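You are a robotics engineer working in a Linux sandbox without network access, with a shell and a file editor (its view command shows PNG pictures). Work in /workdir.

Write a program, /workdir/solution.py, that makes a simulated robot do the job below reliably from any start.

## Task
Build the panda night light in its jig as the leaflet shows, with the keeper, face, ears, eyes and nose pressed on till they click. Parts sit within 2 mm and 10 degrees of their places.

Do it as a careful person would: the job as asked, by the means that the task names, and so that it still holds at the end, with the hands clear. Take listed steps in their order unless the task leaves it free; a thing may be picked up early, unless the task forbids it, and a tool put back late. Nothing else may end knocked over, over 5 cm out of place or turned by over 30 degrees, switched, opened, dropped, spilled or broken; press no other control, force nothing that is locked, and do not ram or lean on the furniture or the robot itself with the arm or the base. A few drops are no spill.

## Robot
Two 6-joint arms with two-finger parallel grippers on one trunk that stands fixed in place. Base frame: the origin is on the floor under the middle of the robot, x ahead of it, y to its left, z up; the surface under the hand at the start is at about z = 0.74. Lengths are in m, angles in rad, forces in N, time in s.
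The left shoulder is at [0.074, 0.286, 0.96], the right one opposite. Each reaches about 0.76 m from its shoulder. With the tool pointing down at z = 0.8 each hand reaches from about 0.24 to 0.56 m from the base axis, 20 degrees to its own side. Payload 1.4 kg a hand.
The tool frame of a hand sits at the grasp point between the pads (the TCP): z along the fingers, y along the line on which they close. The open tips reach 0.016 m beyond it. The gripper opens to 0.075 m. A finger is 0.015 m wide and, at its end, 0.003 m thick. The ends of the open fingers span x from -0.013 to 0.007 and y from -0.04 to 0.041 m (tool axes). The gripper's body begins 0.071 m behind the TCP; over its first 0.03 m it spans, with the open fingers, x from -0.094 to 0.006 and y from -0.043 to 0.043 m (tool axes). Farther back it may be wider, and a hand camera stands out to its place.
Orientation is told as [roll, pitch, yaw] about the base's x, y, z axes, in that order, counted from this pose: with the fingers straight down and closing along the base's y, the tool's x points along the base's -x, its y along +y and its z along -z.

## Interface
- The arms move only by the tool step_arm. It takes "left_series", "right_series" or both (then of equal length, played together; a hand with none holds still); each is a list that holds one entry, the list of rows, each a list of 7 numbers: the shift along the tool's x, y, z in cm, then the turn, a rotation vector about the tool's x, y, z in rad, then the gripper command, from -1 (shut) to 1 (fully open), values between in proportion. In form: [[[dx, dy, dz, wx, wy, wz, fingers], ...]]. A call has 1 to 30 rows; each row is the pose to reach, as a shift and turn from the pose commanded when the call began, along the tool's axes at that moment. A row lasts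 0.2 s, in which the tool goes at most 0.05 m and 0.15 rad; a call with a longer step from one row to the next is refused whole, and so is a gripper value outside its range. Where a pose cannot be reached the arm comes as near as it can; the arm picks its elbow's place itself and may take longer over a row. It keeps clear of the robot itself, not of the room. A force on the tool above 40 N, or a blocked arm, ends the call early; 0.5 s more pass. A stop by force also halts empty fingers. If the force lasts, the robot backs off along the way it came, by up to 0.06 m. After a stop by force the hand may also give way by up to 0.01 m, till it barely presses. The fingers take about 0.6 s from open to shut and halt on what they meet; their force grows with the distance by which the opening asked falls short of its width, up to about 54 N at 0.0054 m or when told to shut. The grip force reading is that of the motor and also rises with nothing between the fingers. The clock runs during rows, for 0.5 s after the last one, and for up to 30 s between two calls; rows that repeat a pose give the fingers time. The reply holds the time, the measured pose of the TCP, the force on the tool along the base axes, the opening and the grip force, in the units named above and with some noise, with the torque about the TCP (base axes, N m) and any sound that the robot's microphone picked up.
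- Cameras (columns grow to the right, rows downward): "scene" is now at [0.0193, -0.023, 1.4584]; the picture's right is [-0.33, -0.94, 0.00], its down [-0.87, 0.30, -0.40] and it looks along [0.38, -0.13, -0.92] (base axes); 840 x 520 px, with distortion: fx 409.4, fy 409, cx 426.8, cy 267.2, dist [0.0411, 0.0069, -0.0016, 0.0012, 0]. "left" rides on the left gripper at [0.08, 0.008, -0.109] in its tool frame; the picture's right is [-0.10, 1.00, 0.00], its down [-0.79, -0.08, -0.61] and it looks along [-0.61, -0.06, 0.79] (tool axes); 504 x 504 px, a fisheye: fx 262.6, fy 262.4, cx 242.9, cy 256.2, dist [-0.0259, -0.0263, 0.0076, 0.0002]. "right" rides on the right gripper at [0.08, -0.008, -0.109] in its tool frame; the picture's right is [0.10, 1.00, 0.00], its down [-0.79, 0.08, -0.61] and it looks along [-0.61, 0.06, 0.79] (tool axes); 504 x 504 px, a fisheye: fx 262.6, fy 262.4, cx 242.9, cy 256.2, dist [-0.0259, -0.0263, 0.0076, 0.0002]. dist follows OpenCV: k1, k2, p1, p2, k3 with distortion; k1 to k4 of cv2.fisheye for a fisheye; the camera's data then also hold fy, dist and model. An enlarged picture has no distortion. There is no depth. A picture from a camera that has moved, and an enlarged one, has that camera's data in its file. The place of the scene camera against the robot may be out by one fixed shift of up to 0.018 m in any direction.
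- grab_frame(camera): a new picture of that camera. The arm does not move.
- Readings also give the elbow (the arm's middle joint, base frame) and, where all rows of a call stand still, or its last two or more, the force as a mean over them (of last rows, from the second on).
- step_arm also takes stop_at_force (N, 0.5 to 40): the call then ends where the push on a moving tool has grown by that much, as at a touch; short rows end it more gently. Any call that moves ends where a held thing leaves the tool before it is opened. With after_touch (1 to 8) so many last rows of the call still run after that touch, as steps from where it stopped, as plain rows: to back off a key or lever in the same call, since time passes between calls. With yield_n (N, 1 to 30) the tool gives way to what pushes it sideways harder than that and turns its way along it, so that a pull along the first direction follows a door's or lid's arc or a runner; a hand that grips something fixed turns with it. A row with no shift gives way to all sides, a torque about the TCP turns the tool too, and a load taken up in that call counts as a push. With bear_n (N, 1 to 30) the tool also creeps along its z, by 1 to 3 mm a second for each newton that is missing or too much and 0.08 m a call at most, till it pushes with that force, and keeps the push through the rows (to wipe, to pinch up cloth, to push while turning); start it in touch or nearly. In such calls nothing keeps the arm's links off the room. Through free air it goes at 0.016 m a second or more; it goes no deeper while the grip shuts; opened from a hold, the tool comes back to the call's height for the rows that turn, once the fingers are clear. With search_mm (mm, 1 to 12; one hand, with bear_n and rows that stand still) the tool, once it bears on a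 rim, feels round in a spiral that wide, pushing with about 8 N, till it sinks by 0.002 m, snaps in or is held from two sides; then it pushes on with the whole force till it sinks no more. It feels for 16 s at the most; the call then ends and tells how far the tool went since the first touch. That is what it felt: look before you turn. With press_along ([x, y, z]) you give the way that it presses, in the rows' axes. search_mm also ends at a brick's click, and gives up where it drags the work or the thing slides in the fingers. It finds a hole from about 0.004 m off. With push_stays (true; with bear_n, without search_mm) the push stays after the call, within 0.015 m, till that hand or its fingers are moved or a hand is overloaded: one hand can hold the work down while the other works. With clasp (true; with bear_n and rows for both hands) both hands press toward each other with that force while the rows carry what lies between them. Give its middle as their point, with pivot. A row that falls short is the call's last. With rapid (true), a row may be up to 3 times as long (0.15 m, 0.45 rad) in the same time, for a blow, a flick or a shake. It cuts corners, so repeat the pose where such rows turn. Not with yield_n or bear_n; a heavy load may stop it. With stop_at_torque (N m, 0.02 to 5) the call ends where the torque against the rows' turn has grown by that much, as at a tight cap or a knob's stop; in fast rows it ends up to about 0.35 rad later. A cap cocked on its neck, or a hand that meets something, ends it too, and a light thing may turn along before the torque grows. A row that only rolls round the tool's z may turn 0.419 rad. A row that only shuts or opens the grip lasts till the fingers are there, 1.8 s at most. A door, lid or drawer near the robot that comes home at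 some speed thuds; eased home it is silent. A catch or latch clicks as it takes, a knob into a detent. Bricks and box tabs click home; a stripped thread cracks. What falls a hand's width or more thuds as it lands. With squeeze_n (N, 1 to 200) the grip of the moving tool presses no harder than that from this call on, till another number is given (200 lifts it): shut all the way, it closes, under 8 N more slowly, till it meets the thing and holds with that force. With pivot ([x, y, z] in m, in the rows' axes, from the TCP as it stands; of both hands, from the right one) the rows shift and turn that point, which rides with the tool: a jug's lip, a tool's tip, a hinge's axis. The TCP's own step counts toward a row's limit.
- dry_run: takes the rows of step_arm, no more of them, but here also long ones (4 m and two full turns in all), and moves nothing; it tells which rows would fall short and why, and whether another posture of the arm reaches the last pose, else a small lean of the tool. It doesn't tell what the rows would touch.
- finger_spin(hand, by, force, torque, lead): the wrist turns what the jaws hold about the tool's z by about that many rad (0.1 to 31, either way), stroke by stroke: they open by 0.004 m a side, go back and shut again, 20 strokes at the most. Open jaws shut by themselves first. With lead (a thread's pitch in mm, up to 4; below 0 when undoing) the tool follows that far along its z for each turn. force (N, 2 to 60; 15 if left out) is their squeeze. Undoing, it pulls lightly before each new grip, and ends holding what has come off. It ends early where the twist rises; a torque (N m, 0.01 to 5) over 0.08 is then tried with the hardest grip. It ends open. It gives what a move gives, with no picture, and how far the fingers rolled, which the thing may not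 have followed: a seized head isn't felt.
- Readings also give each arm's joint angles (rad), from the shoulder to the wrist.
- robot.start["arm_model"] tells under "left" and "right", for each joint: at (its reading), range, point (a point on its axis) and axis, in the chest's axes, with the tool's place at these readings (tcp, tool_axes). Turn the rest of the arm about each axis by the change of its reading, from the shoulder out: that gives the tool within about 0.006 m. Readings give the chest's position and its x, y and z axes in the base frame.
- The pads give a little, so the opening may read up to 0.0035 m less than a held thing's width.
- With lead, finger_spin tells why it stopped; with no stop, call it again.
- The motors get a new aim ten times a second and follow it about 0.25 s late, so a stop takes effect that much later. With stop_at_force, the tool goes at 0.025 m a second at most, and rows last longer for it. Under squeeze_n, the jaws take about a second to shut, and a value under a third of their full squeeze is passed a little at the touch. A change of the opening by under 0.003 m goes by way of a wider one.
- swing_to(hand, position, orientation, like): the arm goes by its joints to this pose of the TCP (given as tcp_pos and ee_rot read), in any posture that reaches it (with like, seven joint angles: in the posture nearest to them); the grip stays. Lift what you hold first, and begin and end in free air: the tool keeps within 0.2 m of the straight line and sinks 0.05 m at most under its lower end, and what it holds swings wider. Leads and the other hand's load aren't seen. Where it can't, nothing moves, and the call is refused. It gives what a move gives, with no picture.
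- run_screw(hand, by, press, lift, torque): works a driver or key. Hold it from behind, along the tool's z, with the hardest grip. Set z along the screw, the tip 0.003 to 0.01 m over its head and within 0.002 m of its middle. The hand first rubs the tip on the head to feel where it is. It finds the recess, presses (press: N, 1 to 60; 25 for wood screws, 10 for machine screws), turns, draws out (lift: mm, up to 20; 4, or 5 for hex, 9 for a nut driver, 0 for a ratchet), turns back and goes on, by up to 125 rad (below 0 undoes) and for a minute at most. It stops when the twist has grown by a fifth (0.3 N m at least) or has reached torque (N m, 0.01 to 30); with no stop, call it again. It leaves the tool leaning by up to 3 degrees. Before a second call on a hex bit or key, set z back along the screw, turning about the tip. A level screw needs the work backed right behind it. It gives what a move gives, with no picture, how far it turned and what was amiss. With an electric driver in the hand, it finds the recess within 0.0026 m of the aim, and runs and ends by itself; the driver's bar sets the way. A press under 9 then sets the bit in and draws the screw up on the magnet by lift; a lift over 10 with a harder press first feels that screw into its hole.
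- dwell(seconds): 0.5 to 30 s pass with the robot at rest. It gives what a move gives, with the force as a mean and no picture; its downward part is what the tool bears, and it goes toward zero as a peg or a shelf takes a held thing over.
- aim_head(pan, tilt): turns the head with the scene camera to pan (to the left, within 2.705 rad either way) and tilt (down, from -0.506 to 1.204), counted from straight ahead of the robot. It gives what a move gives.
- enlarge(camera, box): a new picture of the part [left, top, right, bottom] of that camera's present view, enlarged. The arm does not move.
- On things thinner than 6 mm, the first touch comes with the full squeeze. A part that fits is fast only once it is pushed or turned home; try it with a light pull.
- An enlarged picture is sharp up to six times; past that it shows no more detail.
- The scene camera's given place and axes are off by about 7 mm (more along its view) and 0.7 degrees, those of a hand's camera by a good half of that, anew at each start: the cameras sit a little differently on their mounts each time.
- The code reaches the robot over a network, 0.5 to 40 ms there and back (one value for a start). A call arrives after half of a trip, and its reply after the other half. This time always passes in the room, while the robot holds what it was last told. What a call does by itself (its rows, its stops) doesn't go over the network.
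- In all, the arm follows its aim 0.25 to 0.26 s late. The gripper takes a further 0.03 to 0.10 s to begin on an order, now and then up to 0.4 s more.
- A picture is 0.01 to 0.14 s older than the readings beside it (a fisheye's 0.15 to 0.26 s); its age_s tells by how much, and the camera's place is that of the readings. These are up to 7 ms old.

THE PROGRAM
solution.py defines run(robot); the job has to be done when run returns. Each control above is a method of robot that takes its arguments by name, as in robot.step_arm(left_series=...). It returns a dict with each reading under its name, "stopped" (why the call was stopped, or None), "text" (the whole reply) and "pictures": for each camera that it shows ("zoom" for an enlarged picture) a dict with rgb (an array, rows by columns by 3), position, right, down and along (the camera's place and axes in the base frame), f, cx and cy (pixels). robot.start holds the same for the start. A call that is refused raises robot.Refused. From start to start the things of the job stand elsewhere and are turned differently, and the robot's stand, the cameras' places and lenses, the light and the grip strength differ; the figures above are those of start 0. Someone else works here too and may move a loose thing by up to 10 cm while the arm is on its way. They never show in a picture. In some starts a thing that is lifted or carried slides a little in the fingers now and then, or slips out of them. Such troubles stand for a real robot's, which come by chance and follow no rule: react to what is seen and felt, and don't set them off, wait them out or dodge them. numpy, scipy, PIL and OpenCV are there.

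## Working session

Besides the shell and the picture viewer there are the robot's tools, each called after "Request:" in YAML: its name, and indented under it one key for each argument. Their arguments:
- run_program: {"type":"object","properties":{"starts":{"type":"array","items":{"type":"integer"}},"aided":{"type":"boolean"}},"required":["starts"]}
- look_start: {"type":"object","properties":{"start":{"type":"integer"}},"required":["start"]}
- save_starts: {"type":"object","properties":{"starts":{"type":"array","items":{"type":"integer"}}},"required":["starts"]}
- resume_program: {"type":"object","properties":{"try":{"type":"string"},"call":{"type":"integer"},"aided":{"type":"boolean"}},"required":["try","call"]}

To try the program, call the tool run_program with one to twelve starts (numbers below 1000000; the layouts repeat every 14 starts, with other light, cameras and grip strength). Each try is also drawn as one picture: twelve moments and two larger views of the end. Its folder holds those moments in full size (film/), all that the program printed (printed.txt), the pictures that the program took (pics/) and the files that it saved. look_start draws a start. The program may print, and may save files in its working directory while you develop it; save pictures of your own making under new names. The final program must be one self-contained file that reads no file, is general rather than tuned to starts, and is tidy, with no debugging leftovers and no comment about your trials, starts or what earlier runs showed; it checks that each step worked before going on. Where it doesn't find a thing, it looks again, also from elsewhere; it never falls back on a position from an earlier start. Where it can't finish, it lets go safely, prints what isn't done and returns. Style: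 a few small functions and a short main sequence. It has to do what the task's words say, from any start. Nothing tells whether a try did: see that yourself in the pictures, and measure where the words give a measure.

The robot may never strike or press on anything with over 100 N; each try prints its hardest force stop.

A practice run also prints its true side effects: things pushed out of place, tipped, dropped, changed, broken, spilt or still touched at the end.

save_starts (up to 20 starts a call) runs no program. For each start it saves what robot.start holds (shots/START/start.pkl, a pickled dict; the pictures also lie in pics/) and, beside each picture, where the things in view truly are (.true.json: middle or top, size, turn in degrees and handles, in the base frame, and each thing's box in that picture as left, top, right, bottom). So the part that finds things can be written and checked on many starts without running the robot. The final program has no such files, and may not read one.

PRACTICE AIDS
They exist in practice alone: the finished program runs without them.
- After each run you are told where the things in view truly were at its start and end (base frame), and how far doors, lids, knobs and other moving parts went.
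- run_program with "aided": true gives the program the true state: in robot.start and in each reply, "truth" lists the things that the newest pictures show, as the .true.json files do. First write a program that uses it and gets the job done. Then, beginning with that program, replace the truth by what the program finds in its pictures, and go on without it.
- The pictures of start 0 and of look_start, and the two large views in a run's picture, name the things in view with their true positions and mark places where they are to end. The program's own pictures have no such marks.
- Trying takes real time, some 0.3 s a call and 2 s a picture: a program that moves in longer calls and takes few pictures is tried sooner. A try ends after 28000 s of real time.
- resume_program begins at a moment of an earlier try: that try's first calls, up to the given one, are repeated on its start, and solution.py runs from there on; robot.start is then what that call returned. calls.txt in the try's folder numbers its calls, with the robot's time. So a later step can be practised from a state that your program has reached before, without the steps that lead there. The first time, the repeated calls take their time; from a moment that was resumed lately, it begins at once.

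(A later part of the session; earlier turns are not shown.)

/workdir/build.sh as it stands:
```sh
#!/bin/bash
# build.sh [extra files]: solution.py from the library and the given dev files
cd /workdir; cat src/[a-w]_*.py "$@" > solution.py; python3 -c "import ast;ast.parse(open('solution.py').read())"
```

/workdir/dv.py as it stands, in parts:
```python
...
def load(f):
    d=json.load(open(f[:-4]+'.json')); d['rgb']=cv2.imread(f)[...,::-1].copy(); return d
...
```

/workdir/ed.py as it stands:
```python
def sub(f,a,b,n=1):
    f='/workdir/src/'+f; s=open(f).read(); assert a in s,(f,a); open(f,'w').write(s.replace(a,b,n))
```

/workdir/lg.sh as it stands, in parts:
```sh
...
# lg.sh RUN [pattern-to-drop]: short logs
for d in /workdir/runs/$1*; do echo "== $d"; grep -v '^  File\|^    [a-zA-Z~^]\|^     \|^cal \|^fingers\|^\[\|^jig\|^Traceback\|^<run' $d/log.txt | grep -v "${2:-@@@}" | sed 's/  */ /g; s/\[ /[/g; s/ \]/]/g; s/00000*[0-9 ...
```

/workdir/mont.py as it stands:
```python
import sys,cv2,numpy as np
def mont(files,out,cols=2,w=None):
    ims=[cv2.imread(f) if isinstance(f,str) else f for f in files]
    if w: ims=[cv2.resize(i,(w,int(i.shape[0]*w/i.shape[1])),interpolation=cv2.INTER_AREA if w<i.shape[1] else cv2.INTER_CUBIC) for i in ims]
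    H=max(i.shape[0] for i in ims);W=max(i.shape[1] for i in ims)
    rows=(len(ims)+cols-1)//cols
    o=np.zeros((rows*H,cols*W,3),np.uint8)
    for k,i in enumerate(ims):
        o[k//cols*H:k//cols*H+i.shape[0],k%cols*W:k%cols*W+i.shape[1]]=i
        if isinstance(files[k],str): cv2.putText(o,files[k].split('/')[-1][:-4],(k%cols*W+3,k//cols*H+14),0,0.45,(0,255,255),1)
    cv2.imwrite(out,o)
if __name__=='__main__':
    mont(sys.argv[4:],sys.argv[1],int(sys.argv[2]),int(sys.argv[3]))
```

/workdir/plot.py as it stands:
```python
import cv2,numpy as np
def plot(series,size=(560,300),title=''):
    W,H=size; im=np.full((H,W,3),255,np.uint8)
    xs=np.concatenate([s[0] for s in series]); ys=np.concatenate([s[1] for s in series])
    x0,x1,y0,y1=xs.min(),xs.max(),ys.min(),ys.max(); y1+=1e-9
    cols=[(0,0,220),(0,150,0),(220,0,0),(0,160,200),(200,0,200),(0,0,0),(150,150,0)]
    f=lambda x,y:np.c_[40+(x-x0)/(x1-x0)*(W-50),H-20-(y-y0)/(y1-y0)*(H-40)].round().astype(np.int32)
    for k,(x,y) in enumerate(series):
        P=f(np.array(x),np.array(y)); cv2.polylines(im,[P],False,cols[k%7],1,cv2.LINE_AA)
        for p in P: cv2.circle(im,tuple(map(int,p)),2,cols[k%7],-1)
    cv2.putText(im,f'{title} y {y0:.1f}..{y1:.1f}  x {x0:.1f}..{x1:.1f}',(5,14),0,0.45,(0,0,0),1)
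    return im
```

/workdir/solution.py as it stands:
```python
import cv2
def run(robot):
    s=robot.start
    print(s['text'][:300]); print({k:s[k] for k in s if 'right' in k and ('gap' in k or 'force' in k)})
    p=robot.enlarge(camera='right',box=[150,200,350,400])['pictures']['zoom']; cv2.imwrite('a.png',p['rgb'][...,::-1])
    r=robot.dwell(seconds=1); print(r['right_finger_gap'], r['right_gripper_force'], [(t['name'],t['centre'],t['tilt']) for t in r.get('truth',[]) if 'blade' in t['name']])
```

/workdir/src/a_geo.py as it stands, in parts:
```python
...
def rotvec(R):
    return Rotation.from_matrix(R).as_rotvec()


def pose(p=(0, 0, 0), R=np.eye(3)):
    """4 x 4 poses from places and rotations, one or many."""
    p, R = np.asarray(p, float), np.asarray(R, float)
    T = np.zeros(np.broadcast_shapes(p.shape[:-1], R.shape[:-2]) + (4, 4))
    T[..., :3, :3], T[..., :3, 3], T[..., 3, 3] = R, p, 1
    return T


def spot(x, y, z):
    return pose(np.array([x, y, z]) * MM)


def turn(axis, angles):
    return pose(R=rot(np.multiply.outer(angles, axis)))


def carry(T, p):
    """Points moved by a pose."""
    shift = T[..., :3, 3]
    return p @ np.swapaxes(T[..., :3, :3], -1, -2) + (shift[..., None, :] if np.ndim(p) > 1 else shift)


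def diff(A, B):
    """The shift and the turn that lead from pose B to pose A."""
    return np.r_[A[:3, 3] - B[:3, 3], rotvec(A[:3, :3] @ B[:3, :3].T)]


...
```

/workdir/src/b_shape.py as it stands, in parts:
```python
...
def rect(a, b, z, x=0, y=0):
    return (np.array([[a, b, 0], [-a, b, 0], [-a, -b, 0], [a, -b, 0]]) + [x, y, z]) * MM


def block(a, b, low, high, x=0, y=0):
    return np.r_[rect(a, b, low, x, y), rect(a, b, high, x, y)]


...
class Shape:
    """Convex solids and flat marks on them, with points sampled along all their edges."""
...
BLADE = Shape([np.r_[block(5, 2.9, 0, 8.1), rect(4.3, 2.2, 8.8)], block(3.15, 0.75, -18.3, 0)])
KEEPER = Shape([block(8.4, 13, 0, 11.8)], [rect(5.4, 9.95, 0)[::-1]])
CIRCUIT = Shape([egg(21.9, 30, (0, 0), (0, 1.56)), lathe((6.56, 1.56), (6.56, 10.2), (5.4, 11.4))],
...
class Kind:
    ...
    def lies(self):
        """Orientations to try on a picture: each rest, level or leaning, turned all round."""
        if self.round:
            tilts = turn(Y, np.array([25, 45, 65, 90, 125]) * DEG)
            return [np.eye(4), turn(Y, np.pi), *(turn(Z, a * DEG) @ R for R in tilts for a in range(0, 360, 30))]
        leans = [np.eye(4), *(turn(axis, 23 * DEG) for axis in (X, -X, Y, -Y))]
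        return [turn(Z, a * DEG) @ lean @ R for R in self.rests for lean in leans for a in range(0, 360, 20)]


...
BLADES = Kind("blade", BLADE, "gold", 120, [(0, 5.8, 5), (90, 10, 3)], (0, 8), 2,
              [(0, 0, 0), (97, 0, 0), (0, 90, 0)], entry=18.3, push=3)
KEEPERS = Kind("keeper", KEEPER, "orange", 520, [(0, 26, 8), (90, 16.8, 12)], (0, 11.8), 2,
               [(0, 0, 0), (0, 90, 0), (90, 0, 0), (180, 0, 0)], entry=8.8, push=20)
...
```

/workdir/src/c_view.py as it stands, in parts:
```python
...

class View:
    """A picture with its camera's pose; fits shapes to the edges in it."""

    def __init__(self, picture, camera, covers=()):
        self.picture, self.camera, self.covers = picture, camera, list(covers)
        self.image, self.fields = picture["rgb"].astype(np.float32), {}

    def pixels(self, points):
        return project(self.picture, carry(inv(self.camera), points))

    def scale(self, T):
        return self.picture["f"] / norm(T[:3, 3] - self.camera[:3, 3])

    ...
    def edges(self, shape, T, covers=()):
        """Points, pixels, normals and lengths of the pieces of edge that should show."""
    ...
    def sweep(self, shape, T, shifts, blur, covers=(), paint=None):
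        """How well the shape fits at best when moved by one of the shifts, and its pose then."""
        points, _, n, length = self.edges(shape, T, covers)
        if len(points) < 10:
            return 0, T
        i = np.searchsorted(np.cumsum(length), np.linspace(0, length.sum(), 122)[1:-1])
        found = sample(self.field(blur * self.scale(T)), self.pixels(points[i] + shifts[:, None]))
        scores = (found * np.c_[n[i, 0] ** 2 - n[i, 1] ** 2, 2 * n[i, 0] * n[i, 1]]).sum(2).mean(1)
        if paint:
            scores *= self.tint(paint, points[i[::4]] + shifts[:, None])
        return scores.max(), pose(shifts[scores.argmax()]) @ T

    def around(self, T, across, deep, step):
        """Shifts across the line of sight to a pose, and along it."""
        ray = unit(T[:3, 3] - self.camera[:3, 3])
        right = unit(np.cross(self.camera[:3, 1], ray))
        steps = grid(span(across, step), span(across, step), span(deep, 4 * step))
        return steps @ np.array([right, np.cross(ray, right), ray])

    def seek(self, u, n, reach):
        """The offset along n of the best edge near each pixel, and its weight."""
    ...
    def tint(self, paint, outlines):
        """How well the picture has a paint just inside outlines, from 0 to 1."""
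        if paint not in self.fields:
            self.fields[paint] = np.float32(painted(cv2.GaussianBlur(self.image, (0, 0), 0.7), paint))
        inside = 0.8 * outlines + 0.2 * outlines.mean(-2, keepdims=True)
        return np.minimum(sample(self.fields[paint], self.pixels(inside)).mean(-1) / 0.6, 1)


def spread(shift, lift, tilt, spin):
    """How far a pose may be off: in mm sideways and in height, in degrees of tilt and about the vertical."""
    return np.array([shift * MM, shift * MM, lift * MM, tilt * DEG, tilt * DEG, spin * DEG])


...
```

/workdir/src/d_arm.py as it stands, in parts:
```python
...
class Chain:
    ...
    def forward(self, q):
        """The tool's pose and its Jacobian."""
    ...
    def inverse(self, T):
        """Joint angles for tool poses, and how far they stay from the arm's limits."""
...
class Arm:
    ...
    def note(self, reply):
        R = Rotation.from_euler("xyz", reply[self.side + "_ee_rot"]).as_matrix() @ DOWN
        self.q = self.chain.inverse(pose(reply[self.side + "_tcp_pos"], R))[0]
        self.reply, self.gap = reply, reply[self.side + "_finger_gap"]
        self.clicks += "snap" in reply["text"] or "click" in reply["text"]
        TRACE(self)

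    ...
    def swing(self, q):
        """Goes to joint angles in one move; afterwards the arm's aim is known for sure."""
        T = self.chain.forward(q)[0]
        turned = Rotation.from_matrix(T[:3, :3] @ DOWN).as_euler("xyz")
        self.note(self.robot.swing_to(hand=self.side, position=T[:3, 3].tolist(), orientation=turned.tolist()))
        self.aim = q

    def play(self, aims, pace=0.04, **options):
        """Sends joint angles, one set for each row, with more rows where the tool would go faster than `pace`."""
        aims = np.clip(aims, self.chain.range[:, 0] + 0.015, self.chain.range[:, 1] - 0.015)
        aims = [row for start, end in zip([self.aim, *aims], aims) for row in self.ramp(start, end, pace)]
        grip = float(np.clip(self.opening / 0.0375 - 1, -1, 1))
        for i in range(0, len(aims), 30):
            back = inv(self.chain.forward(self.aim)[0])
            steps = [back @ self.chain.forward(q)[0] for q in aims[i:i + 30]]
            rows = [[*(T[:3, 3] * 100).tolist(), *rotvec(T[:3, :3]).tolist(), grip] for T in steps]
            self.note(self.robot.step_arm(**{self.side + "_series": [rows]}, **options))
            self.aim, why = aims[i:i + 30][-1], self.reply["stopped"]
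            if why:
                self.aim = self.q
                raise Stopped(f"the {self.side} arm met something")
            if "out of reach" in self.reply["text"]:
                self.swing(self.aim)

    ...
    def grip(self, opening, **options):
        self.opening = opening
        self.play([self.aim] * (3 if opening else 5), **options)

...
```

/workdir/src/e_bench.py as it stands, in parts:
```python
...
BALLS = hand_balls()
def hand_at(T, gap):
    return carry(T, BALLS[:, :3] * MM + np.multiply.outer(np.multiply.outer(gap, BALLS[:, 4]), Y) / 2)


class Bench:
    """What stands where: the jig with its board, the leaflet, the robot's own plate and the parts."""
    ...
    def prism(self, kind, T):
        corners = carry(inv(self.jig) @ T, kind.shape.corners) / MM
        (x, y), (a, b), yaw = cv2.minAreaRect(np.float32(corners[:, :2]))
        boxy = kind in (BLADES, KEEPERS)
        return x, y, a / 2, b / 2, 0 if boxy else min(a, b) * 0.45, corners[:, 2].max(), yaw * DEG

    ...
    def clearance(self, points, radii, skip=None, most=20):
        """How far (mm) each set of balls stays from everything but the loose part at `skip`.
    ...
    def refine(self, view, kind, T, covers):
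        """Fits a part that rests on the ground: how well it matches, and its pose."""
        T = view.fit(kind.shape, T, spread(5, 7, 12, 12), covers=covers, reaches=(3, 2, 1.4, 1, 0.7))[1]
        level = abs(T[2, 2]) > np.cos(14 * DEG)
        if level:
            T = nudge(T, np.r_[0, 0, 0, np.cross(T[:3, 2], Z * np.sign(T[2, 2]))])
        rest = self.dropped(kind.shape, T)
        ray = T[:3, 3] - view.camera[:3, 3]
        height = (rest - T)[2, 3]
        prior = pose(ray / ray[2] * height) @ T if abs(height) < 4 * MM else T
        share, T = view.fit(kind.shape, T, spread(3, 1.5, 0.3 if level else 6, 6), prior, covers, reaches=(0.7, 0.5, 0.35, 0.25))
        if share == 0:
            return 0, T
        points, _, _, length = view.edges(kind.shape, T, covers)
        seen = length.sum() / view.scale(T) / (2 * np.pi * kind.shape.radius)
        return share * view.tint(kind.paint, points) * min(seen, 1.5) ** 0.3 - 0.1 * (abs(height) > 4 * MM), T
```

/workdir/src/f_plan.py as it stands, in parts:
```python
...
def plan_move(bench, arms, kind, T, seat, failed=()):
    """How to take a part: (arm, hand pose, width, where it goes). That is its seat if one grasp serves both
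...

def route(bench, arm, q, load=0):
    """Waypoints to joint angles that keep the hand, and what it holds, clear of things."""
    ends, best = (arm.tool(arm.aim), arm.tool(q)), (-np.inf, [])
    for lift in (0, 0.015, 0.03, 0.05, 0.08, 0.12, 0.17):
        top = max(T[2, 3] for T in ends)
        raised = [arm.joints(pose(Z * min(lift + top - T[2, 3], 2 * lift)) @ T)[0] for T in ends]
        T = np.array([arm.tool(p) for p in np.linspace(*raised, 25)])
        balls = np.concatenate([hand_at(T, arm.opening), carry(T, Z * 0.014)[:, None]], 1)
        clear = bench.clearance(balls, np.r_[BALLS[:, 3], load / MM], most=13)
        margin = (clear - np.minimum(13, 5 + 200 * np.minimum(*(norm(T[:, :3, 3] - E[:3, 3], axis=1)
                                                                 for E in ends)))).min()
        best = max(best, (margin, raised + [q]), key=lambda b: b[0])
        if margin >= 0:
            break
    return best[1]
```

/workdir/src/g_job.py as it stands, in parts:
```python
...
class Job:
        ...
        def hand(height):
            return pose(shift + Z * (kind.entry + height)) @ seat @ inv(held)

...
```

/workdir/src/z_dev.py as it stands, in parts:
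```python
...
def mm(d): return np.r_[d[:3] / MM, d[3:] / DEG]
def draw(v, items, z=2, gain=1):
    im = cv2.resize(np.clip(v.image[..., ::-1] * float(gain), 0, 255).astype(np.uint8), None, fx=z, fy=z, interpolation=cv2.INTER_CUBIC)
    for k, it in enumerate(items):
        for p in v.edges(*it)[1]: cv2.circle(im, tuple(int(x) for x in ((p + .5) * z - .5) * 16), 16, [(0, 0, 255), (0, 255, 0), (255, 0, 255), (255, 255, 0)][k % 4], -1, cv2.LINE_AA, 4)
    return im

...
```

```bash
cd /workdir; cat > t12.py <<'E'
from dv import *
import glob
st=pickle.load(open('shots/9/start.pkl','rb'))
ims=[]
for n in (16,17,18,19,20):
    pic,cam,Ts=pickle.load(open(glob.glob(f'runs/022_start9/v{n:03d}_*.pkl')[0],'rb'))
    v=View(pic,cam); T0=Ts[0]; t=time.time()
    res=[v.fit(KEEPER,pose(d)@T0,spread(1,1,2,2),T0,reaches=(.7,.5,.35,.25,.2)) for d in v.around(T0,1.4*MM,0,1.4*MM)]
    print(n,round(time.time()-t,2),' '.join(f"{s:.2f}{mm(diff(T,T0))[:3].round(1)}" for s,T in res))
    b=max(res,key=lambda r:r[0])[1]
    c=(v.pixels(carry(T0,KEEPER.middle)[None])[0]*2.5).astype(int)
    ims.append(draw(v,[(KEEPER,T0),(KEEPER,b)],2.5)[c[1]-220:c[1]+220,c[0]-150:c[0]+150])
cv2.imwrite('/tmp/m.png',np.hstack(ims))
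E
python3 t12.py | sed 's/  */ /g'
```

```text
16 0.12 0.39[-0.9 0.9 -0.3] 0.55[-0.9 0.5 0.3] 0.52[-0.8 -1.1 0.6] 0.39[ 0. 1. -0.3] 0.52[-0.1 0. 0. ] 0.56[-0.2 -1.2 0.5] 0.26[ 0.7 1. -0.3] 0.49[0.6 0.5 0.4] 0.46[ 0.4 -1.6 0.6]
17 0.12 0.48[-0.8 1.5 -0.8] 0.53[-0.7 0. 0.1] 0.35[-0.9 -0.6 0.4] 0.48[-0.1 1.6 -0.8] 0.60[-0.1 -0. 0. ] 0.35[-0.1 -0.7 0.3] 0.13[ 0.9 1. -0.7] 0.46[ 0.5 -0. 0.1] 0.20[ 0.5 -0.8 0.4]
18 0.12 0.32[-1. 1.2 -0.4] 0.51[-0.7 -0.1 -0.1] 0.41[-0.8 -1.2 0.7] 0.36[-0. 1.5 -0.6] 0.62[-0.1 -0.1 -0.1] 0.57[-0.1 -1.2 0.5] 0.15[ 1.3 1.5 -0.6] 0.41[ 0.7 -0.1 -0.1] 0.40[ 0.4 -0.9 0.7]
19 0.12 0.53[-0.9 1.3 -0.8] 0.51[-0.9 -0.2 0.1] 0.44[-0.9 -0.6 0.5] 0.51[-0. 1.5 -0.7] 0.51[-0. -0.1 -0. ] 0.47[-0.1 -0.7 0.4] 0.31[ 1.1 1.3 -0.8] 0.28[ 1. -0.1 -0.1] 0.21[ 0.5 -1.2 0.7]
20 0.12 0.46[-0.8 1.3 -0.7] 0.54[-0.8 -0.1 0.1] 0.50[-0.8 -0.8 0.4] 0.53[-0.1 1.3 -1. ] 0.62[-0. -0.1 -0. ] 0.56[-0.1 -0.8 0.4] 0.23[ 0.9 1. -0.8] 0.40[ 0.5 -0. 0.3] 0.26[ 0.4 -1.4 0.9]
```

View /tmp/m.png

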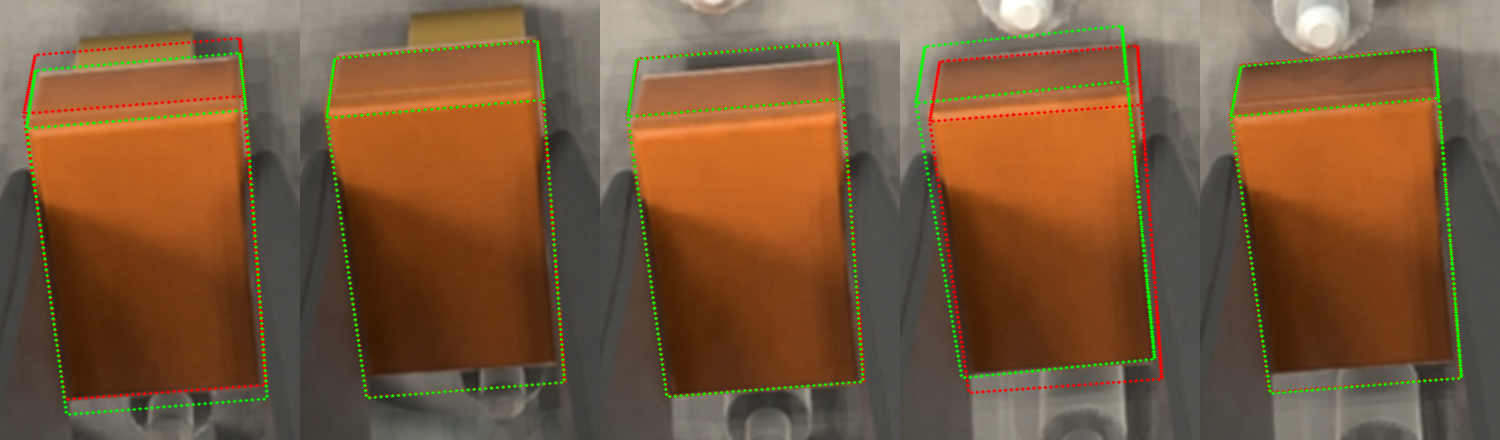

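```bash
cd /workdir; cat > pfit.py <<'E'
from dv import *
import glob,re,sys
def views(kindname, pats):
    out=[]
    for d in sum([glob.glob(p) for p in pats],[]):
        cur=None; k=0
        lines=[l for l in open(d+'/log.txt') if re.match(r'(inspect|  pick|  sight|PLAN|fingers)',l)]
        files=[f for f in sorted(glob.glob(d+'/v*.pkl')) if 'scan' not in f]
        for l in lines:
            if l.startswith('PLAN'): cur=l.split()[1]; continue
            if k>=len(files): break
            f=files[k]; k+=1
            name=l.split()[2] if l.startswith('inspect') else cur
            if name==kindname and not l.startswith('fingers'): out.append(f)
    return out
def load(f):
    pic,cam,Ts=pickle.load(open(f,'rb')); return View(pic,cam),Ts[0]
def score(shape,data,keep=False):
    tot=0
    for it in data:
        v,T,cov=it
        s,T2=v.fit(shape,T,spread(2,2,3,3),covers=cov,reaches=(.7,.5,.35,.25))
        p,u,n,l=v.edges(shape,T2,cov); off,w=v.seek(u,n,2.); tot+=np.average(w*np.exp(-.5*(off/(0.15*MM*v.scale(T2)))**2),weights=l)
        if keep: it[1]=T2
    return tot/len(data)
def search(make,p,steps,data,rounds=4):
    p=np.array(p,float); steps=np.array(steps,float)
    for r in range(rounds):
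        best=score(make(*p),data,True); best=score(make(*p),data)
        for i in range(len(p)):
            for sg in (1,-1,2,-2):
                q=p.copy(); q[i]+=sg*steps[i]
                if q[i]<=0: continue
                s=score(make(*q),data)
                if s>best: best,p=s,q
        print(r,round(best,3),p,flush=True); steps*=.65
    return p
E
cat > t13.py <<'E'
from pfit import *
fs=views('keeper',['runs/02[0-2]_start*','runs/01[5-9]_start*']); print(len(fs),[f[5:] for f in fs][:30])
data=[[*load(f),[]] for f in fs]
def make(a,b,h,ct,cb,cv):
    oct_=lambda a,b,z:np.r_[rect(a-cv,b,z),rect(a,b-cv,z)]
    return Shape([np.r_[oct_(a-cb,b-cb,0),oct_(a,b,cb),oct_(a,b,h-ct),oct_(a-ct,b-ct,h)]])
p=search(make,[8.4,12.8,11.8,.7,.4,.4],[.15,.25,.3,.3,.2,.2],data,3)
S=make(*p); ims=[]
for v,T,_ in data[:8]:
    c=(v.pixels(carry(T,KEEPER.middle)[None])[0]*1.7).astype(int); ims.append(cv2.getRectSubPix(draw(v,[(S,T)],1.7),(380,400),(float(c[0]),float(c[1]))))
while len(ims)<8: ims.append(ims[0]*0)
cv2.imwrite('/tmp/m.png',np.vstack([np.hstack(ims[:4]),np.hstack(ims[4:])]))
E
time python3 t13.py
```

```text
Traceback (most recent call last):
  File "/workdir/t13.py", line 2, in <module>
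    fs=views('keeper',['runs/02[0-2]_start*','runs/01[5-9]_start*']); print(len(fs),[f[5:] for f in fs][:30])
  File "/workdir/pfit.py", line 7, in views
    lines=[l for l in open(d+'/log.txt') if re.match(r'(inspect|  pick|  sight|PLAN|fingers)',l)]
                      ~~~~^^^^^^^^^^^^^^
FileNotFoundError: [Errno 2] No such file or directory: 'runs/017_start9/log.txt'

real	0m1.024s
user	0m0.899s
sys	0m0.120s
```

View /tmp/m.png

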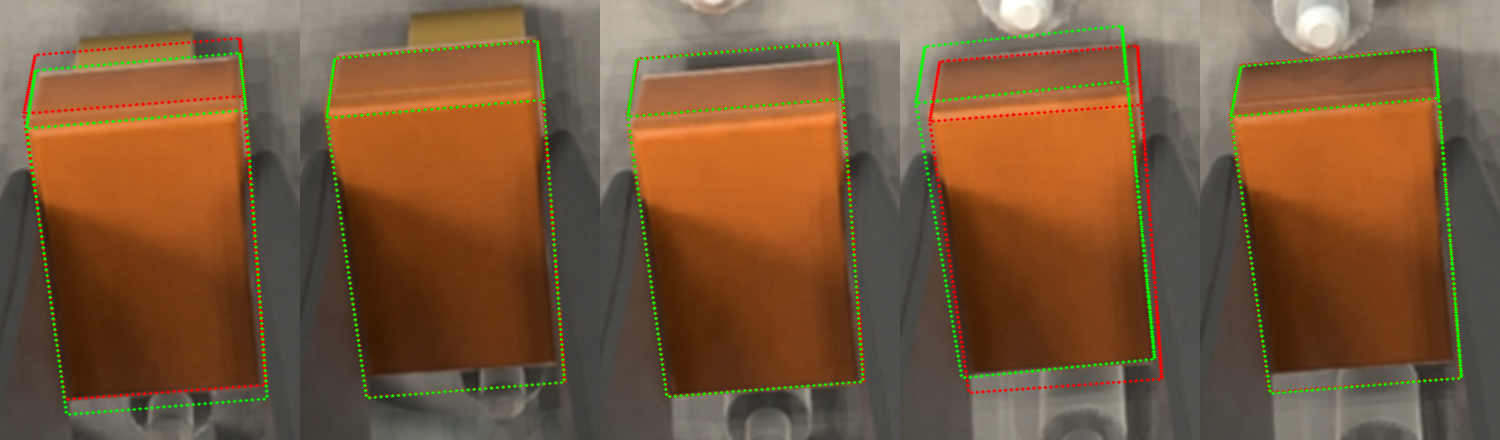

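```bash
cd /workdir; sed -i "s/for d in sum(\[glob.glob(p) for p in pats\],\[\]):/for d in [d for p in pats for d in glob.glob(p) if glob.glob(d+'\/log.txt')]:/" pfit.py; cat > t13.py <<'E'
from pfit import *
fs=views('keeper',['runs/02[0-2]_start*','runs/01[5-9]_start*']); fs=[f for f in fs if 'sight' not in f]; print(len(fs),[f[5:] for f in fs][:30])
data=[[*load(f),[]] for f in fs]; ims=[]
for v,T,_ in data[:8]:
    c=(v.pixels(carry(T,KEEPER.middle)[None])[0]*1.3).astype(int); ims.append(cv2.getRectSubPix(draw(v,[(KEEPER,T)],1.3,1.3),(380,400),(float(c[0]),float(c[1]))))
while len(ims)<8: ims.append(ims[0]*0)
cv2.imwrite('/tmp/m.png',np.vstack([np.hstack(ims[:4]),np.hstack(ims[4:])]))
E
time python3 t13.py
```

```text
18 ['020_start5/v023_inspect.pkl', '020_start8/v023_inspect.pkl', '020_start8/v024_pick.pkl', '020_start8/v027_inspect.pkl', '020_start8/v028_inspect.pkl', '020_start8/v030_inspect.pkl', '020_start8/v031_inspect.pkl', '020_start8/v034_inspect.pkl', '020_start8/v035_pick.pkl', '020_start8/v036_inspect.pkl', '020_start8/v037_inspect.pkl', '020_start8/v039_inspect.pkl', '020_start8/v040_inspect.pkl', '020_start8/v043_inspect.pkl', '020_start8/v044_inspect.pkl', '020_start8/v045_pick.pkl', '022_start9/v014_inspect.pkl', '022_start9/v015_pick.pkl']
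real	0m1.043s
user	0m0.766s
sys	0m0.181s
```

View /tmp/m.png

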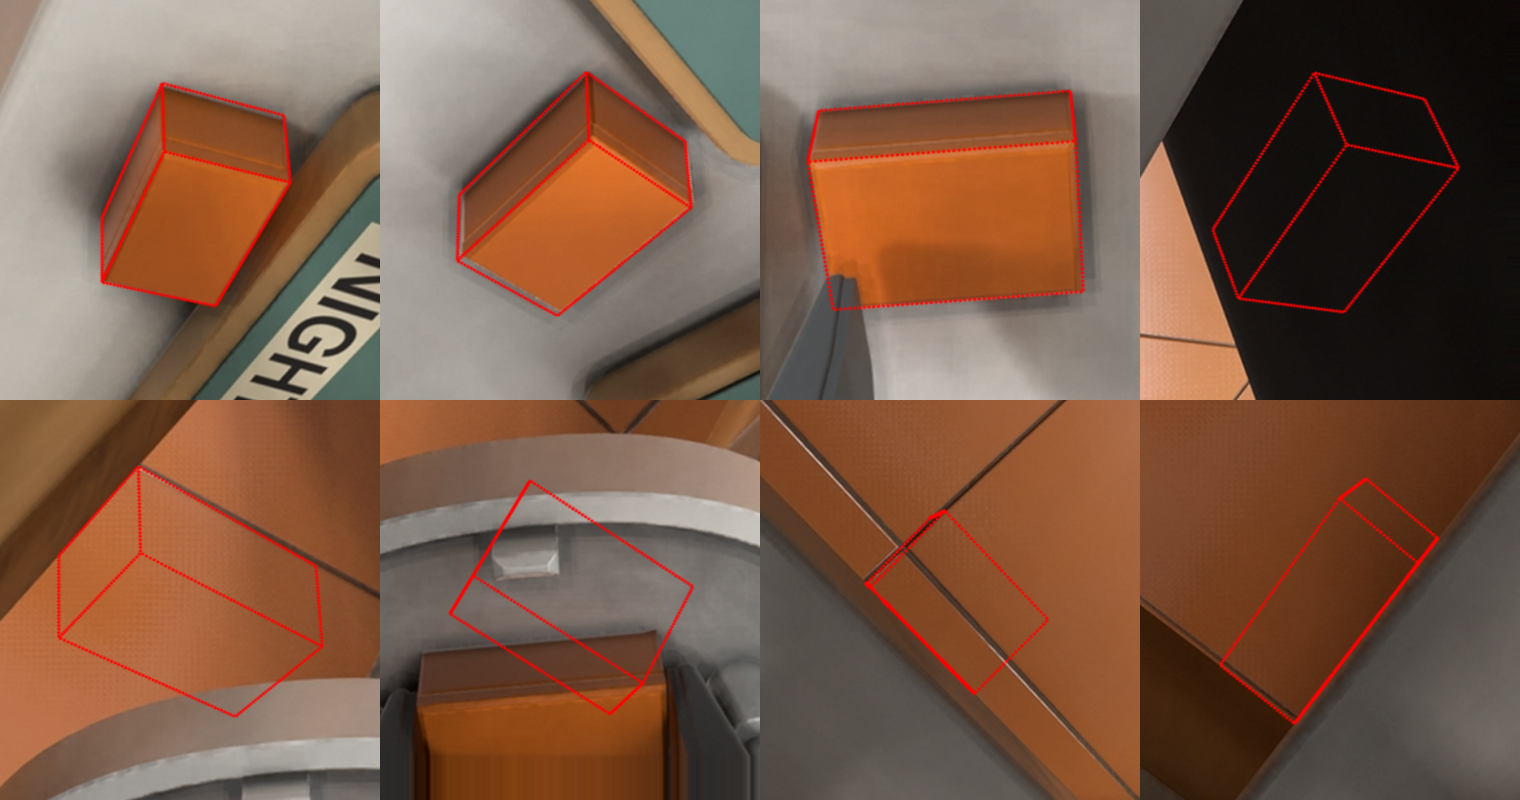

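```bash
cd /workdir; cat > t13.py <<'E'
from pfit import *
fs=['runs/'+f for f in ('020_start5/v023_inspect.pkl', '020_start8/v023_inspect.pkl', '020_start8/v024_pick.pkl','022_start9/v014_inspect.pkl', '022_start9/v015_pick.pkl')]
data=[[*load(f),[]] for f in fs]; T0=[d[1] for d in data]
def make(b,h,ct,cb,cv,a=8.5):
    oct_=lambda a,b,z:np.r_[rect(a-cv,b,z),rect(a,b-cv,z)]
    return Shape([np.r_[oct_(a-cb,b-cb,0),oct_(a,b,cb),oct_(a,b,h-ct),oct_(a-ct,b-ct,h)]])
p=search(make,[12.9,11.8,.7,.4,.4],[.25,.3,.3,.2,.2],data,5)
S=make(*p); ims=[]
for (v,T,_),t0 in zip(data,T0):
    print(mm(diff(T,t0)))
    c=(v.pixels(carry(T,KEEPER.middle)[None])[0]*1.3).astype(int); ims.append(cv2.getRectSubPix(draw(v,[(S,T),(KEEPER,t0)],1.3,1.3),(320,340),(float(c[0]),float(c[1]))))
cv2.imwrite('/tmp/m.png',np.hstack(ims))
E
time python3 t13.py
```

```text
0 0.81 [12.9 12.1  0.7  0.6  0.2]
1 0.822 [12.9  12.1   0.7   0.6   0.33]
2 0.826 [12.9  12.1   0.7   0.6   0.33]
3 0.828 [12.83 12.1   0.7   0.55  0.33]
4 0.831 [12.83 12.1   0.7   0.55  0.33]
[-0.27  0.49  0.81 -1.1  -1.04 -0.36]
[-0.02  0.74 -0.81  0.46 -0.57 -0.35]
[-0.06  0.32  0.48  0.68  0.27 -0.06]
[ 1.93  1.6   2.14  0.76  0.76 -0.64]
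[ 1.97 -0.24 -3.23  0.75  2.5   0.74]
real	0m7.015s
user	0m6.899s
sys	0m0.076s
```

View /tmp/m.png

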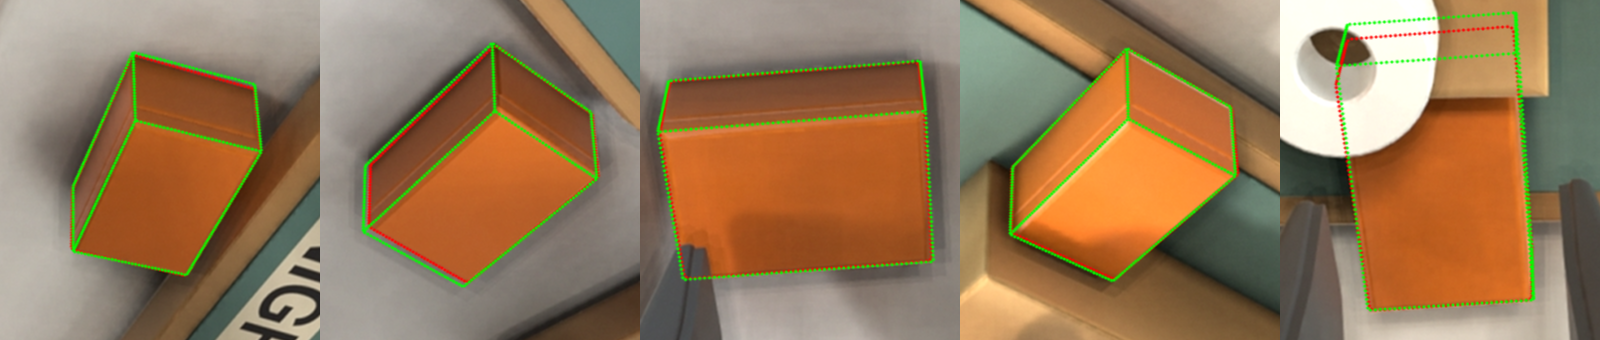

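```bash
cd /workdir; cat > e1.py <<'E'
from ed import sub
sub('b_shape.py','KEEPER = Shape([block(8.4, 13, 0, 11.8)], [rect(5.4, 9.95, 0)[::-1]])','KEEPER = Shape([block(8.3, 12.65, 0.2, 11.85)], [rect(5.4, 9.95, 0.2)[::-1]])')
sub('b_shape.py','[(0, 0, 0), (97, 0, 0), (0, 90, 0)], entry=18.3','[(97, 0, 0), (-97, 0, 0), (0, 96, 0), (0, -96, 0)], entry=18.3')
sub('b_shape.py','[(0, 26, 8), (90, 16.8, 12)]','[(0, 25.8, 8), (90, 17, 12)]')
sub('b_shape.py','''        return [turn(Z, a * DEG) @ lean @ R for R in self.rests for lean in leans for a in range(0, 360, 20)]''',
'''        rests = [np.eye(4), *(R for R in self.rests if R[2, 2] < 0.9)]
        return [turn(Z, a * DEG) @ lean @ R for R in rests for lean in leans for a in range(0, 360, 20)]''')
sub('b_shape.py','[(97, 0, 0), (-97, 0, 0), (0, 96, 0), (0, -96, 0)]','[(97, 0, 0), (0, 96, 0)]')
# tint on the body only
sub('c_view.py','''            scores *= self.tint(paint, points[i[::4]] + shifts[:, None])''','''            scores *= self.tint(paint, body(points[i], T)[::4] + shifts[:, None])''')
sub('c_view.py','''class View:
''','''def body(points, T):
    """Those of a part's points that are not on its peg or stem."""
    above = carry(inv(T), points)[:, 2] > -0.5 * MM
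    return points[above] if above.any() else points


class View:
''')
sub('e_bench.py','view.tint(kind.paint, points) *','view.tint(kind.paint, body(points, T)) *')
# play goes on after a false alarm
sub('d_arm.py','''            self.note(self.robot.step_arm(**{self.side + "_series": [rows]}, **options))
            self.aim, why = aims[i:i + 30][-1], self.reply["stopped"]
            if why:
                self.aim = self.q
                raise''','''            gap = self.gap
            self.note(self.robot.step_arm(**{self.side + "_series": [rows]}, **options))
            self.aim, why = aims[i:i + 30][-1], self.reply["stopped"]
            if why:
                self.aim = self.q
                if "left the tool" in why and abs(self.gap - gap) < 1.5 * MM:
                    return self.play(aims[i + norm(aims[i:i + 30] - self.q, axis=1).argmin():], pace)
                raise''')
sub('f_plan.py','''def route(bench, arm, q, load=0):''','''def route(bench, arm, q):''')
sub('f_plan.py','''    for lift in (0, 0.015, 0.03, 0.05, 0.08, 0.12, 0.17):''','''    kind, held = arm.load or (None, np.eye(4))
    middle, radius = (kind.shape.middle, kind.shape.radius) if kind else (np.zeros(3), 0)
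    for lift in (0, 0.015, 0.03, 0.05, 0.08, 0.12, 0.17):''')
sub('f_plan.py','''carry(T, Z * 0.014)[:, None]], 1)
        clear = bench.clearance(balls, np.r_[BALLS[:, 3], load / MM], most=13)
        margin = (clear - np.minimum(13, 5 + 200 * np.minimum(*(norm(T[:, :3, 3] - E[:3, 3], axis=1)
                                                                 for E in ends)))).min()''','''carry(T @ held, middle)[:, None]], 1)
        clear = bench.clearance(balls, np.r_[BALLS[:, 3], radius / MM], most=22)
        far = np.minimum(*(norm((T - E)[:, :2, 3], axis=1) for E in ends))
        margin = (clear - np.minimum(22, 6 + 600 * far)).min()''')
E
python3 e1.py; grep -n "self.held\|load" src/*.py | cut -c1-120
```

```text
src/f_plan.py:117:    kind, held = arm.load or (None, np.eye(4))
src/g_job.py:9:        self.held = None
src/g_job.py:20:    def travel(self, arm, q, load=0):
src/g_job.py:25:        self.follow(arm, q, load)
src/g_job.py:27:    def follow(self, arm, q, load=0):
src/g_job.py:28:        arm.play(np.repeat(route(self.bench, arm, q, load), 2, axis=0), 0.025 if load else 0.04)
src/g_job.py:195:        self.held = kind, held
src/g_job.py:247:                self.held = kind, held
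src/g_job.py:282:        self.held = None
src/g_job.py:298:        if self.held and arm.gap > 0.001:
src/g_job.py:299:            kind, held = self.held
src/g_job.py:301:        self.held = None
```

```bash
cd /workdir; cat > t8.py <<'E'
from dv import *
import json,sys
HID={0:[('ear',.179,-.32,.7485,180),('nose',.179,-.052,.747,0)],2:[('nose',.515,-.262,.747,0)],10:[('nose',.51,-.191,.747,0)],12:[('nose',.631,-.067,.747,0)],11:[('eye',.593,.005,.747,0)]}
KIND={'blade':BLADES,'keeper':KEEPERS,'circuit':CIRCUITS,'panda face':FACES,'ear':EARS,'eye':EYES,'nose':NOSES}
def world(s,az=0):
    class R: start=pickle.load(open(f'shots/{s}/start.pkl','rb'))
    arms=[Arm(R,side) for side in('left','right')]
    seen={}
    for n in (s,s+14):
      for c in ['scene','left','right']:
        try:
            for t in json.load(open(f'shots/{n}/pics/000_{c}.true.json'))['things']: seen[(t['name'],tuple(t['centre']))]=t
        except FileNotFoundError: pass
    if s+14 in(14,16,18,20,21,24,25,26,27):
        for t in pickle.load(open(f'runs/014_start{s+14}/log.pkl','rb'))['truth']: seen[(t['name'],tuple(t['centre']))]=t
    ts=list(seen.values()); b=[t for t in ts if 'night light work board' in t['name']][0]['centre']
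    J=pose([b[0]+.035,b[1],.772]); lf=[t for t in ts if 'night light leaflet' in t['name']]
    L=pose([lf[0]['centre'][0]-.077,lf[0]['centre'][1],.74])@turn(Z,(lf[0]['yaw']+90)*DEG) if lf else J@spot(160,0,-32)
    B=Bench(J,L); parts=[]
    ts=[t for t in ts if any(w in t['name'] for w in('panda','keeper','mains blade','green circuit'))]+[dict(name=n,centre=[x,y,z],yaw=0,tilt=tl) for n,x,y,z,tl in HID.get(s,[])]
    for t in ts:
        k=[v for n,v in KIND.items() if t['name'].endswith(n) or n in t['name'] and n in('circuit',)]
        if not k: continue
        k=k[0]; R_=turn(Z,(t['yaw']+90)*DEG)
        if t['tilt']>5: R_=turn(Z,az)@turn(Y,t['tilt']*DEG)@(turn(Z,(t['yaw']+90)*DEG-az) if k is FACES else np.eye(4))
        T=pose(np.array(t['centre'])-carry(R_,k.shape.middle))@R_
        if not any(norm(T[:2,3]-p[1][:2,3])<.004 for p in parts): parts.append((k,T))
    return B,arms,parts
def play(s,az=0,only=None):
    B,arms,parts=world(s,az); out=[]
    for kind,place in STEPS:
        c=[p for p in parts if p[0] is kind]
        if not c: out.append(kind.name[:3]+'?'); B.built.append((kind,B.jig@place)); continue
        parts=[p for p in parts if p is not c[0]]; T=c[0][1]; txt=f'{kind.name[:3]}'+(f'({np.arccos(T[2,2]*.9999)/DEG:.0f})' if T[2,2]<.99 else '')
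        for n in range(5 if only is None or kind in only else 0):
            B.loose=[B.prism(*p) for p in parts+[(kind,T)]]
            try: m=plan_move(B,arms,kind,T,B.jig@place)
            except Trouble: txt+=' NO'; break
            txt+=f' {m.arm.side[0]}{m.cost:.0f}/{np.arccos(-m.hand[2,2]*.9999)/DEG:.0f}'+('' if m.final else '>')
            if m.final: break
            T=m.end
        out.append(txt); B.built.append((kind,B.jig@place))
    print(s,' | '.join(out),flush=True)
if __name__=='__main__':
    for s in map(int,sys.argv[1:]): play(s)
E
sed -i 's/^def say(\*a): .*/def say(*a): print(*a, flush=True)/' src/z_dev.py; (timeout 550 python3 t8.py 0 1 2 3 4 5 6 > /tmp/a.txt 2>&1 &  timeout 550 python3 t8.py 7 8 9 10 11 12 13 > /tmp/b.txt 2>&1; wait); cat /tmp/a.txt /tmp/b.txt | tail -30
```

```text
0 bla l1/1 | bla l1/1 | kee r3/15 | cir l0/1 | fac r1/8 | ear l0/1 | ear(179) r59/30> r19/38> r11/21> r1/18 | eye r2/8 | eye l2/8 | nos r3/23
1 bla l2/8 | bla l2/8 | kee(90) l40/15> l39/1> l39/1> l39/1> l39/1> | cir l0/1 | fac r1/8 | ear r3/15 | ear r1/1 | eye l2/8 | eye r4/15 | nos(179) r49/8> r33/38> l11/8> r5/25
2 bla r3/15 | bla r3/8 | kee(28) r4/6 | cir r0/1 | fac r1/8 | ear r1/8 | ear r0/1 | eye(90) r10/15> r6/23 | eye r2/8 | nos r2/8
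3 bla l1/1 | bla l1/1 | kee(90) l41/15> r39/1> r39/1> r39/1> r39/1> | cir l0/1 | fac(20) NO | ear l0/1 | ear r0/1 | eye r2/8 | eye(179) l49/8> r49/8> r26/38> r10/15> r4/14 | nos l2/8
4 bla? | bla? | kee l31/1> l7/23 | cir l1/8 | fac r3/23 | ear l5/23 | ear r5/23 | eye r3/15 | eye(45) r36/30> r5/14 | nos r7/30
5 bla r3/15 | bla? | kee r11/1 | cir r0/1 | fac r1/1 | ear r1/15 | ear r4/23 | eye r2/8 | eye r2/8 | nos r2/8
6 bla l2/8 | bla l2/8 | kee l7/23 | cir l0/1 | fac(22) r6/36 | ear l1/1 | ear(179) r30/45> r10/23> r1/18 | eye l2/8 | eye r2/8 | nos r2/8
Traceback (most recent call last):
  File "/workdir/t8.py", line 45, in <module>
    for s in map(int,sys.argv[1:]): play(s)
                                    ~~~~^^^
  File "/workdir/t8.py", line 30, in play
    B,arms,parts=world(s,az); out=[]
                 ~~~~~^^^^^^
  File "/workdir/t8.py", line 16, in world
    ts=list(seen.values()); b=[t for t in ts if 'night light work board' in t['name']][0]['centre']
                              ~~~~~~~~~~~~~~~~~~~~~~~~~~~~~~~~~~~~~~~~~~~~~~~~~~~~~~~~^^^
IndexError: list index out of range
```

```bash
cd /workdir; cat > src/x_exp.py <<'E'
import sys
def run(robot):
    sys.stdout = open('log.txt', 'w'); out = []
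    arm = Arm(robot, 'right'); arm.swing(arm.chain.inverse(pose((0.33, -0.2, 0.9), DOWN))[0])
    back = inv(arm.chain.forward(arm.aim)[0])
    for opening in (0.075, 0.025):
      arm.grip(opening)
      for yaw, pitch, roll in [(0,0,0),(90,0,0),(-90,0,0),(0,20,0),(0,35,0),(90,0,10),(90,0,-10),(-90,0,10),(-90,0,-10),(90,30,0),(-90,30,0),(90,-30,0),(45,0,0),(-45,0,0),(115,0,0),(-115,20,0)]:
        R = turn(Z, yaw * DEG) @ turn(Y, pitch * DEG) @ turn(X, roll * DEG) @ pose(R=DOWN)
        Ts = [pose((x, -0.183, 0.775)) @ R for x in np.arange(0.29, 0.145, -0.005)]
        rows = [[*((back @ T)[:3, 3] * 100).tolist(), *rotvec((back @ T)[:3, :3]).tolist(), opening / 0.0375 - 1] for T in Ts]
        try: t = robot.dry_run(right_series=[rows])['text']
        except robot.Refused as e: t = 'refused ' + str(e)
        out.append((opening, yaw, pitch, roll, Ts, t))
    pickle.dump(out, open('dry.pkl', 'wb'))
E
./build.sh src/z_dev.py src/x_exp.py
```

```text
(no output)
```

Request:
run_program:
  starts: [9]
  aided: true

```text
start 9: the program ran to its end; ended at 4 s after 35 calls; force stops 0; side effects: none; picture: runs/024_start9/film.png
truly, at the start (base frame, m): green circuit board middle [0.265, 0.125, 0.766], turned -90.0 degrees; flat mains blade middle [0.345, 0.129, 0.766], turned -90.0 degrees; flat mains blade middle [0.345, 0.091, 0.766], turned -90.0 degrees; orange pin keeper middle [0.391, 0.036, 0.758], turned 3.0 degrees; white panda face middle [0.214, -0.183, 0.76], turned 84.0 degrees; black panda ear middle [0.412, -0.088, 0.748], turned 127.0 degrees; black panda ear middle [0.338, -0.181, 0.761], turned -32.0 degrees; panda eye middle [0.364, -0.086, 0.759], turned 115.0 degrees; panda eye middle [0.205, 0.107, 0.759],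 turned 77.0 degrees; pink panda nose middle [0.282, -0.034, 0.759], turned 72.0 degrees; night light back shell middle [0.341, -0.005, 0.783], turned -90.0 degrees; night light work board middle [0.3, -0.005, 0.759], turned -90.0 degrees; round white bulb middle [0.257, 0.295, 0.791], turned -90.0 degrees; pink outlet face middle [0.29, -0.315, 0.758], turned -90.0 degrees; enamel lamp shade middle [0.375, 0.315, 0.763], turned -90.0 degrees; brass contact strip middle [0.35, -0.35, 0.761], turned -90.0 degrees
truly, at the end (base frame, m): green circuit board middle [0.265, 0.125, 0.766], turned -90.0 degrees; flat mains blade middle [0.345, 0.129, 0.766], turned -90.0 degrees; flat mains blade middle [0.345, 0.091, 0.766], turned -90.0 degrees; orange pin keeper middle [0.391, 0.036, 0.758], turned 3.0 degrees; white panda face middle [0.214, -0.183, 0.76], turned 84.0 degrees; black panda ear middle [0.412, -0.088, 0.748], turned 127.0 degrees; black panda ear middle [0.338, -0.181, 0.761], turned -32.0 degrees; panda eye middle [0.364, -0.086, 0.759], turned 115.0 degrees; panda eye middle [0.205, 0.107, 0.759], turned 77.0 degrees; pink panda nose middle [0.282, -0.034, 0.759], turned 72.0 degrees; pink outlet face middle [0.29, -0.315, 0.758], turned -90.0 degrees; brass contact strip middle [0.35, -0.35, 0.761], turned -90.0 degrees; brass contact strip middle [0.39, -0.35, 0.761], turned -90.0 degrees; pink outlet face middle [0.29, -0.38, 0.758], turned -90.0 degrees; night light back shell middle [0.341, -0.005, 0.783], turned -90.0 degrees; pink outlet face middle [0.227, -0.38, 0.758], turned -90.0 degrees
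```

```bash
cd /workdir; python3 - <<'E'
import pickle,glob
o=pickle.load(open(sorted(glob.glob('runs/*/dry.pkl'))[-1],'rb'))
print(o[1][5][:1200])
E
```

```text
right hand would fall short: row 14, 15, 16, 17, 18, 19, 20, 21, 22, 23, 24, 25, 26, 27, 28, 29 (row 14: the arm would meet the robot's body; short by 0.003 m and 0.0 rad; no clear posture reaches the last pose from here)
```

```bash
cd /workdir; cat > t14.py <<'E'
from dv import *
import glob,re
o=pickle.load(open(sorted(glob.glob('runs/*/dry.pkl'))[-1],'rb'))
def clr(T,gap,px=.155,pz=.865):
    P=hand_at(T,gap); out=P[:,0]-px; up=P[:,2]-pz
    d=np.where((out>0)&(up>0),np.hypot(out,up),np.maximum(out,up))/MM-BALLS[:,3]; return d.min(),BALLS[d.argmin()].round().astype(int)[:3].tolist()
for op,yaw,pitch,roll,Ts,t in o:
    m=re.search(r'row (\d+): ([^;]*);',t)
    if not m: print(op,yaw,pitch,roll,t[:60]); continue
    k=int(m.group(1))-1; c=clr(Ts[max(k-1,0)],op)
    print(op,yaw,pitch,roll,'last ok x %.3f'%Ts[max(k-1,0)][0,3],'clr %.0f'%c[0],c[1],m.group(2)[-18:])
E
python3 t14.py
```

```text
0.075 0 0 0 last ok x 0.170 clr -1 [86, 0, -118] t the robot's body
0.075 90 0 0 last ok x 0.230 clr 13 [-4, 11, -56] t the robot's body
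0.075 -90 0 0 last ok x 0.225 clr 8 [-4, -11, -56] t the robot's body
0.075 0 20 0 last ok x 0.165 clr -0 [4, 1, 15] t the robot's body
0.075 0 35 0 last ok x 0.160 clr -8 [4, 1, 15] t the robot's body
0.075 90 0 10 last ok x 0.215 clr 8 [-4, 11, -56] t the robot's body
0.075 90 0 -10 last ok x 0.240 clr 14 [-4, 11, -56] t the robot's body
0.075 -90 0 10 last ok x 0.240 clr 14 [-4, -11, -56] t the robot's body
0.075 -90 0 -10 last ok x 0.215 clr 8 [-4, -11, -56] t the robot's body
0.075 90 30 0 last ok x 0.225 clr 4 [-44, 0, -205] t the robot's body
0.075 -90 30 0 last ok x 0.225 clr 4 [-44, 0, -205] t the robot's body
0.075 90 -30 0 last ok x 0.225 clr 8 [-4, 11, -56] t the robot's body
0.075 45 0 0 last ok x 0.210 clr -1 [86, 0, -118] t the robot's body
0.075 -45 0 0 last ok x 0.210 clr -1 [86, 0, -118] t the robot's body
0.075 115 0 0 last ok x 0.260 clr 24 [-81, 6, -56] t the robot's body
0.075 -115 20 0 last ok x 0.290 clr 32 [-44, 0, -205] s at the shoulder)
0.025 0 0 0 last ok x 0.170 clr -1 [86, 0, -118] t the robot's body
0.025 90 0 0 last ok x 0.205 clr 1 [-30, 30, -79] t the robot's body
0.025 -90 0 0 last ok x 0.205 clr 1 [-30, -30, -79] t the robot's body
0.025 0 20 0 last ok x 0.165 clr -0 [4, 1, 15] t the robot's body
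0.025 0 35 0 last ok x 0.160 clr -8 [4, 1, 15] t the robot's body
0.025 90 0 10 last ok x 0.195 clr 5 [-81, 30, -79] t the robot's body
0.025 90 0 -10 last ok x 0.220 clr 3 [-81, 30, -79] t the robot's body
0.025 -90 0 10 last ok x 0.220 clr 3 [-81, -30, -79] s at the shoulder)
0.025 -90 0 -10 last ok x 0.195 clr 5 [-81, -30, -79] t the robot's body
0.025 90 30 0 last ok x 0.205 clr -10 [-44, 0, -205] t the robot's body
0.025 -90 30 0 last ok x 0.205 clr -10 [-44, 0, -205] t the robot's body
0.025 90 -30 0 last ok x 0.200 clr -4 [-30, 30, -79] t the robot's body
0.025 45 0 0 last ok x 0.195 clr -1 [86, 0, -118] t the robot's body
0.025 -45 0 0 last ok x 0.195 clr -1 [86, 0, -118] t the robot's body
0.025 115 0 0 last ok x 0.240 clr 5 [-81, 30, -79] t the robot's body
0.025 -115 20 0 last ok x 0.290 clr 32 [-44, 0, -205] s at the shoulder)
```

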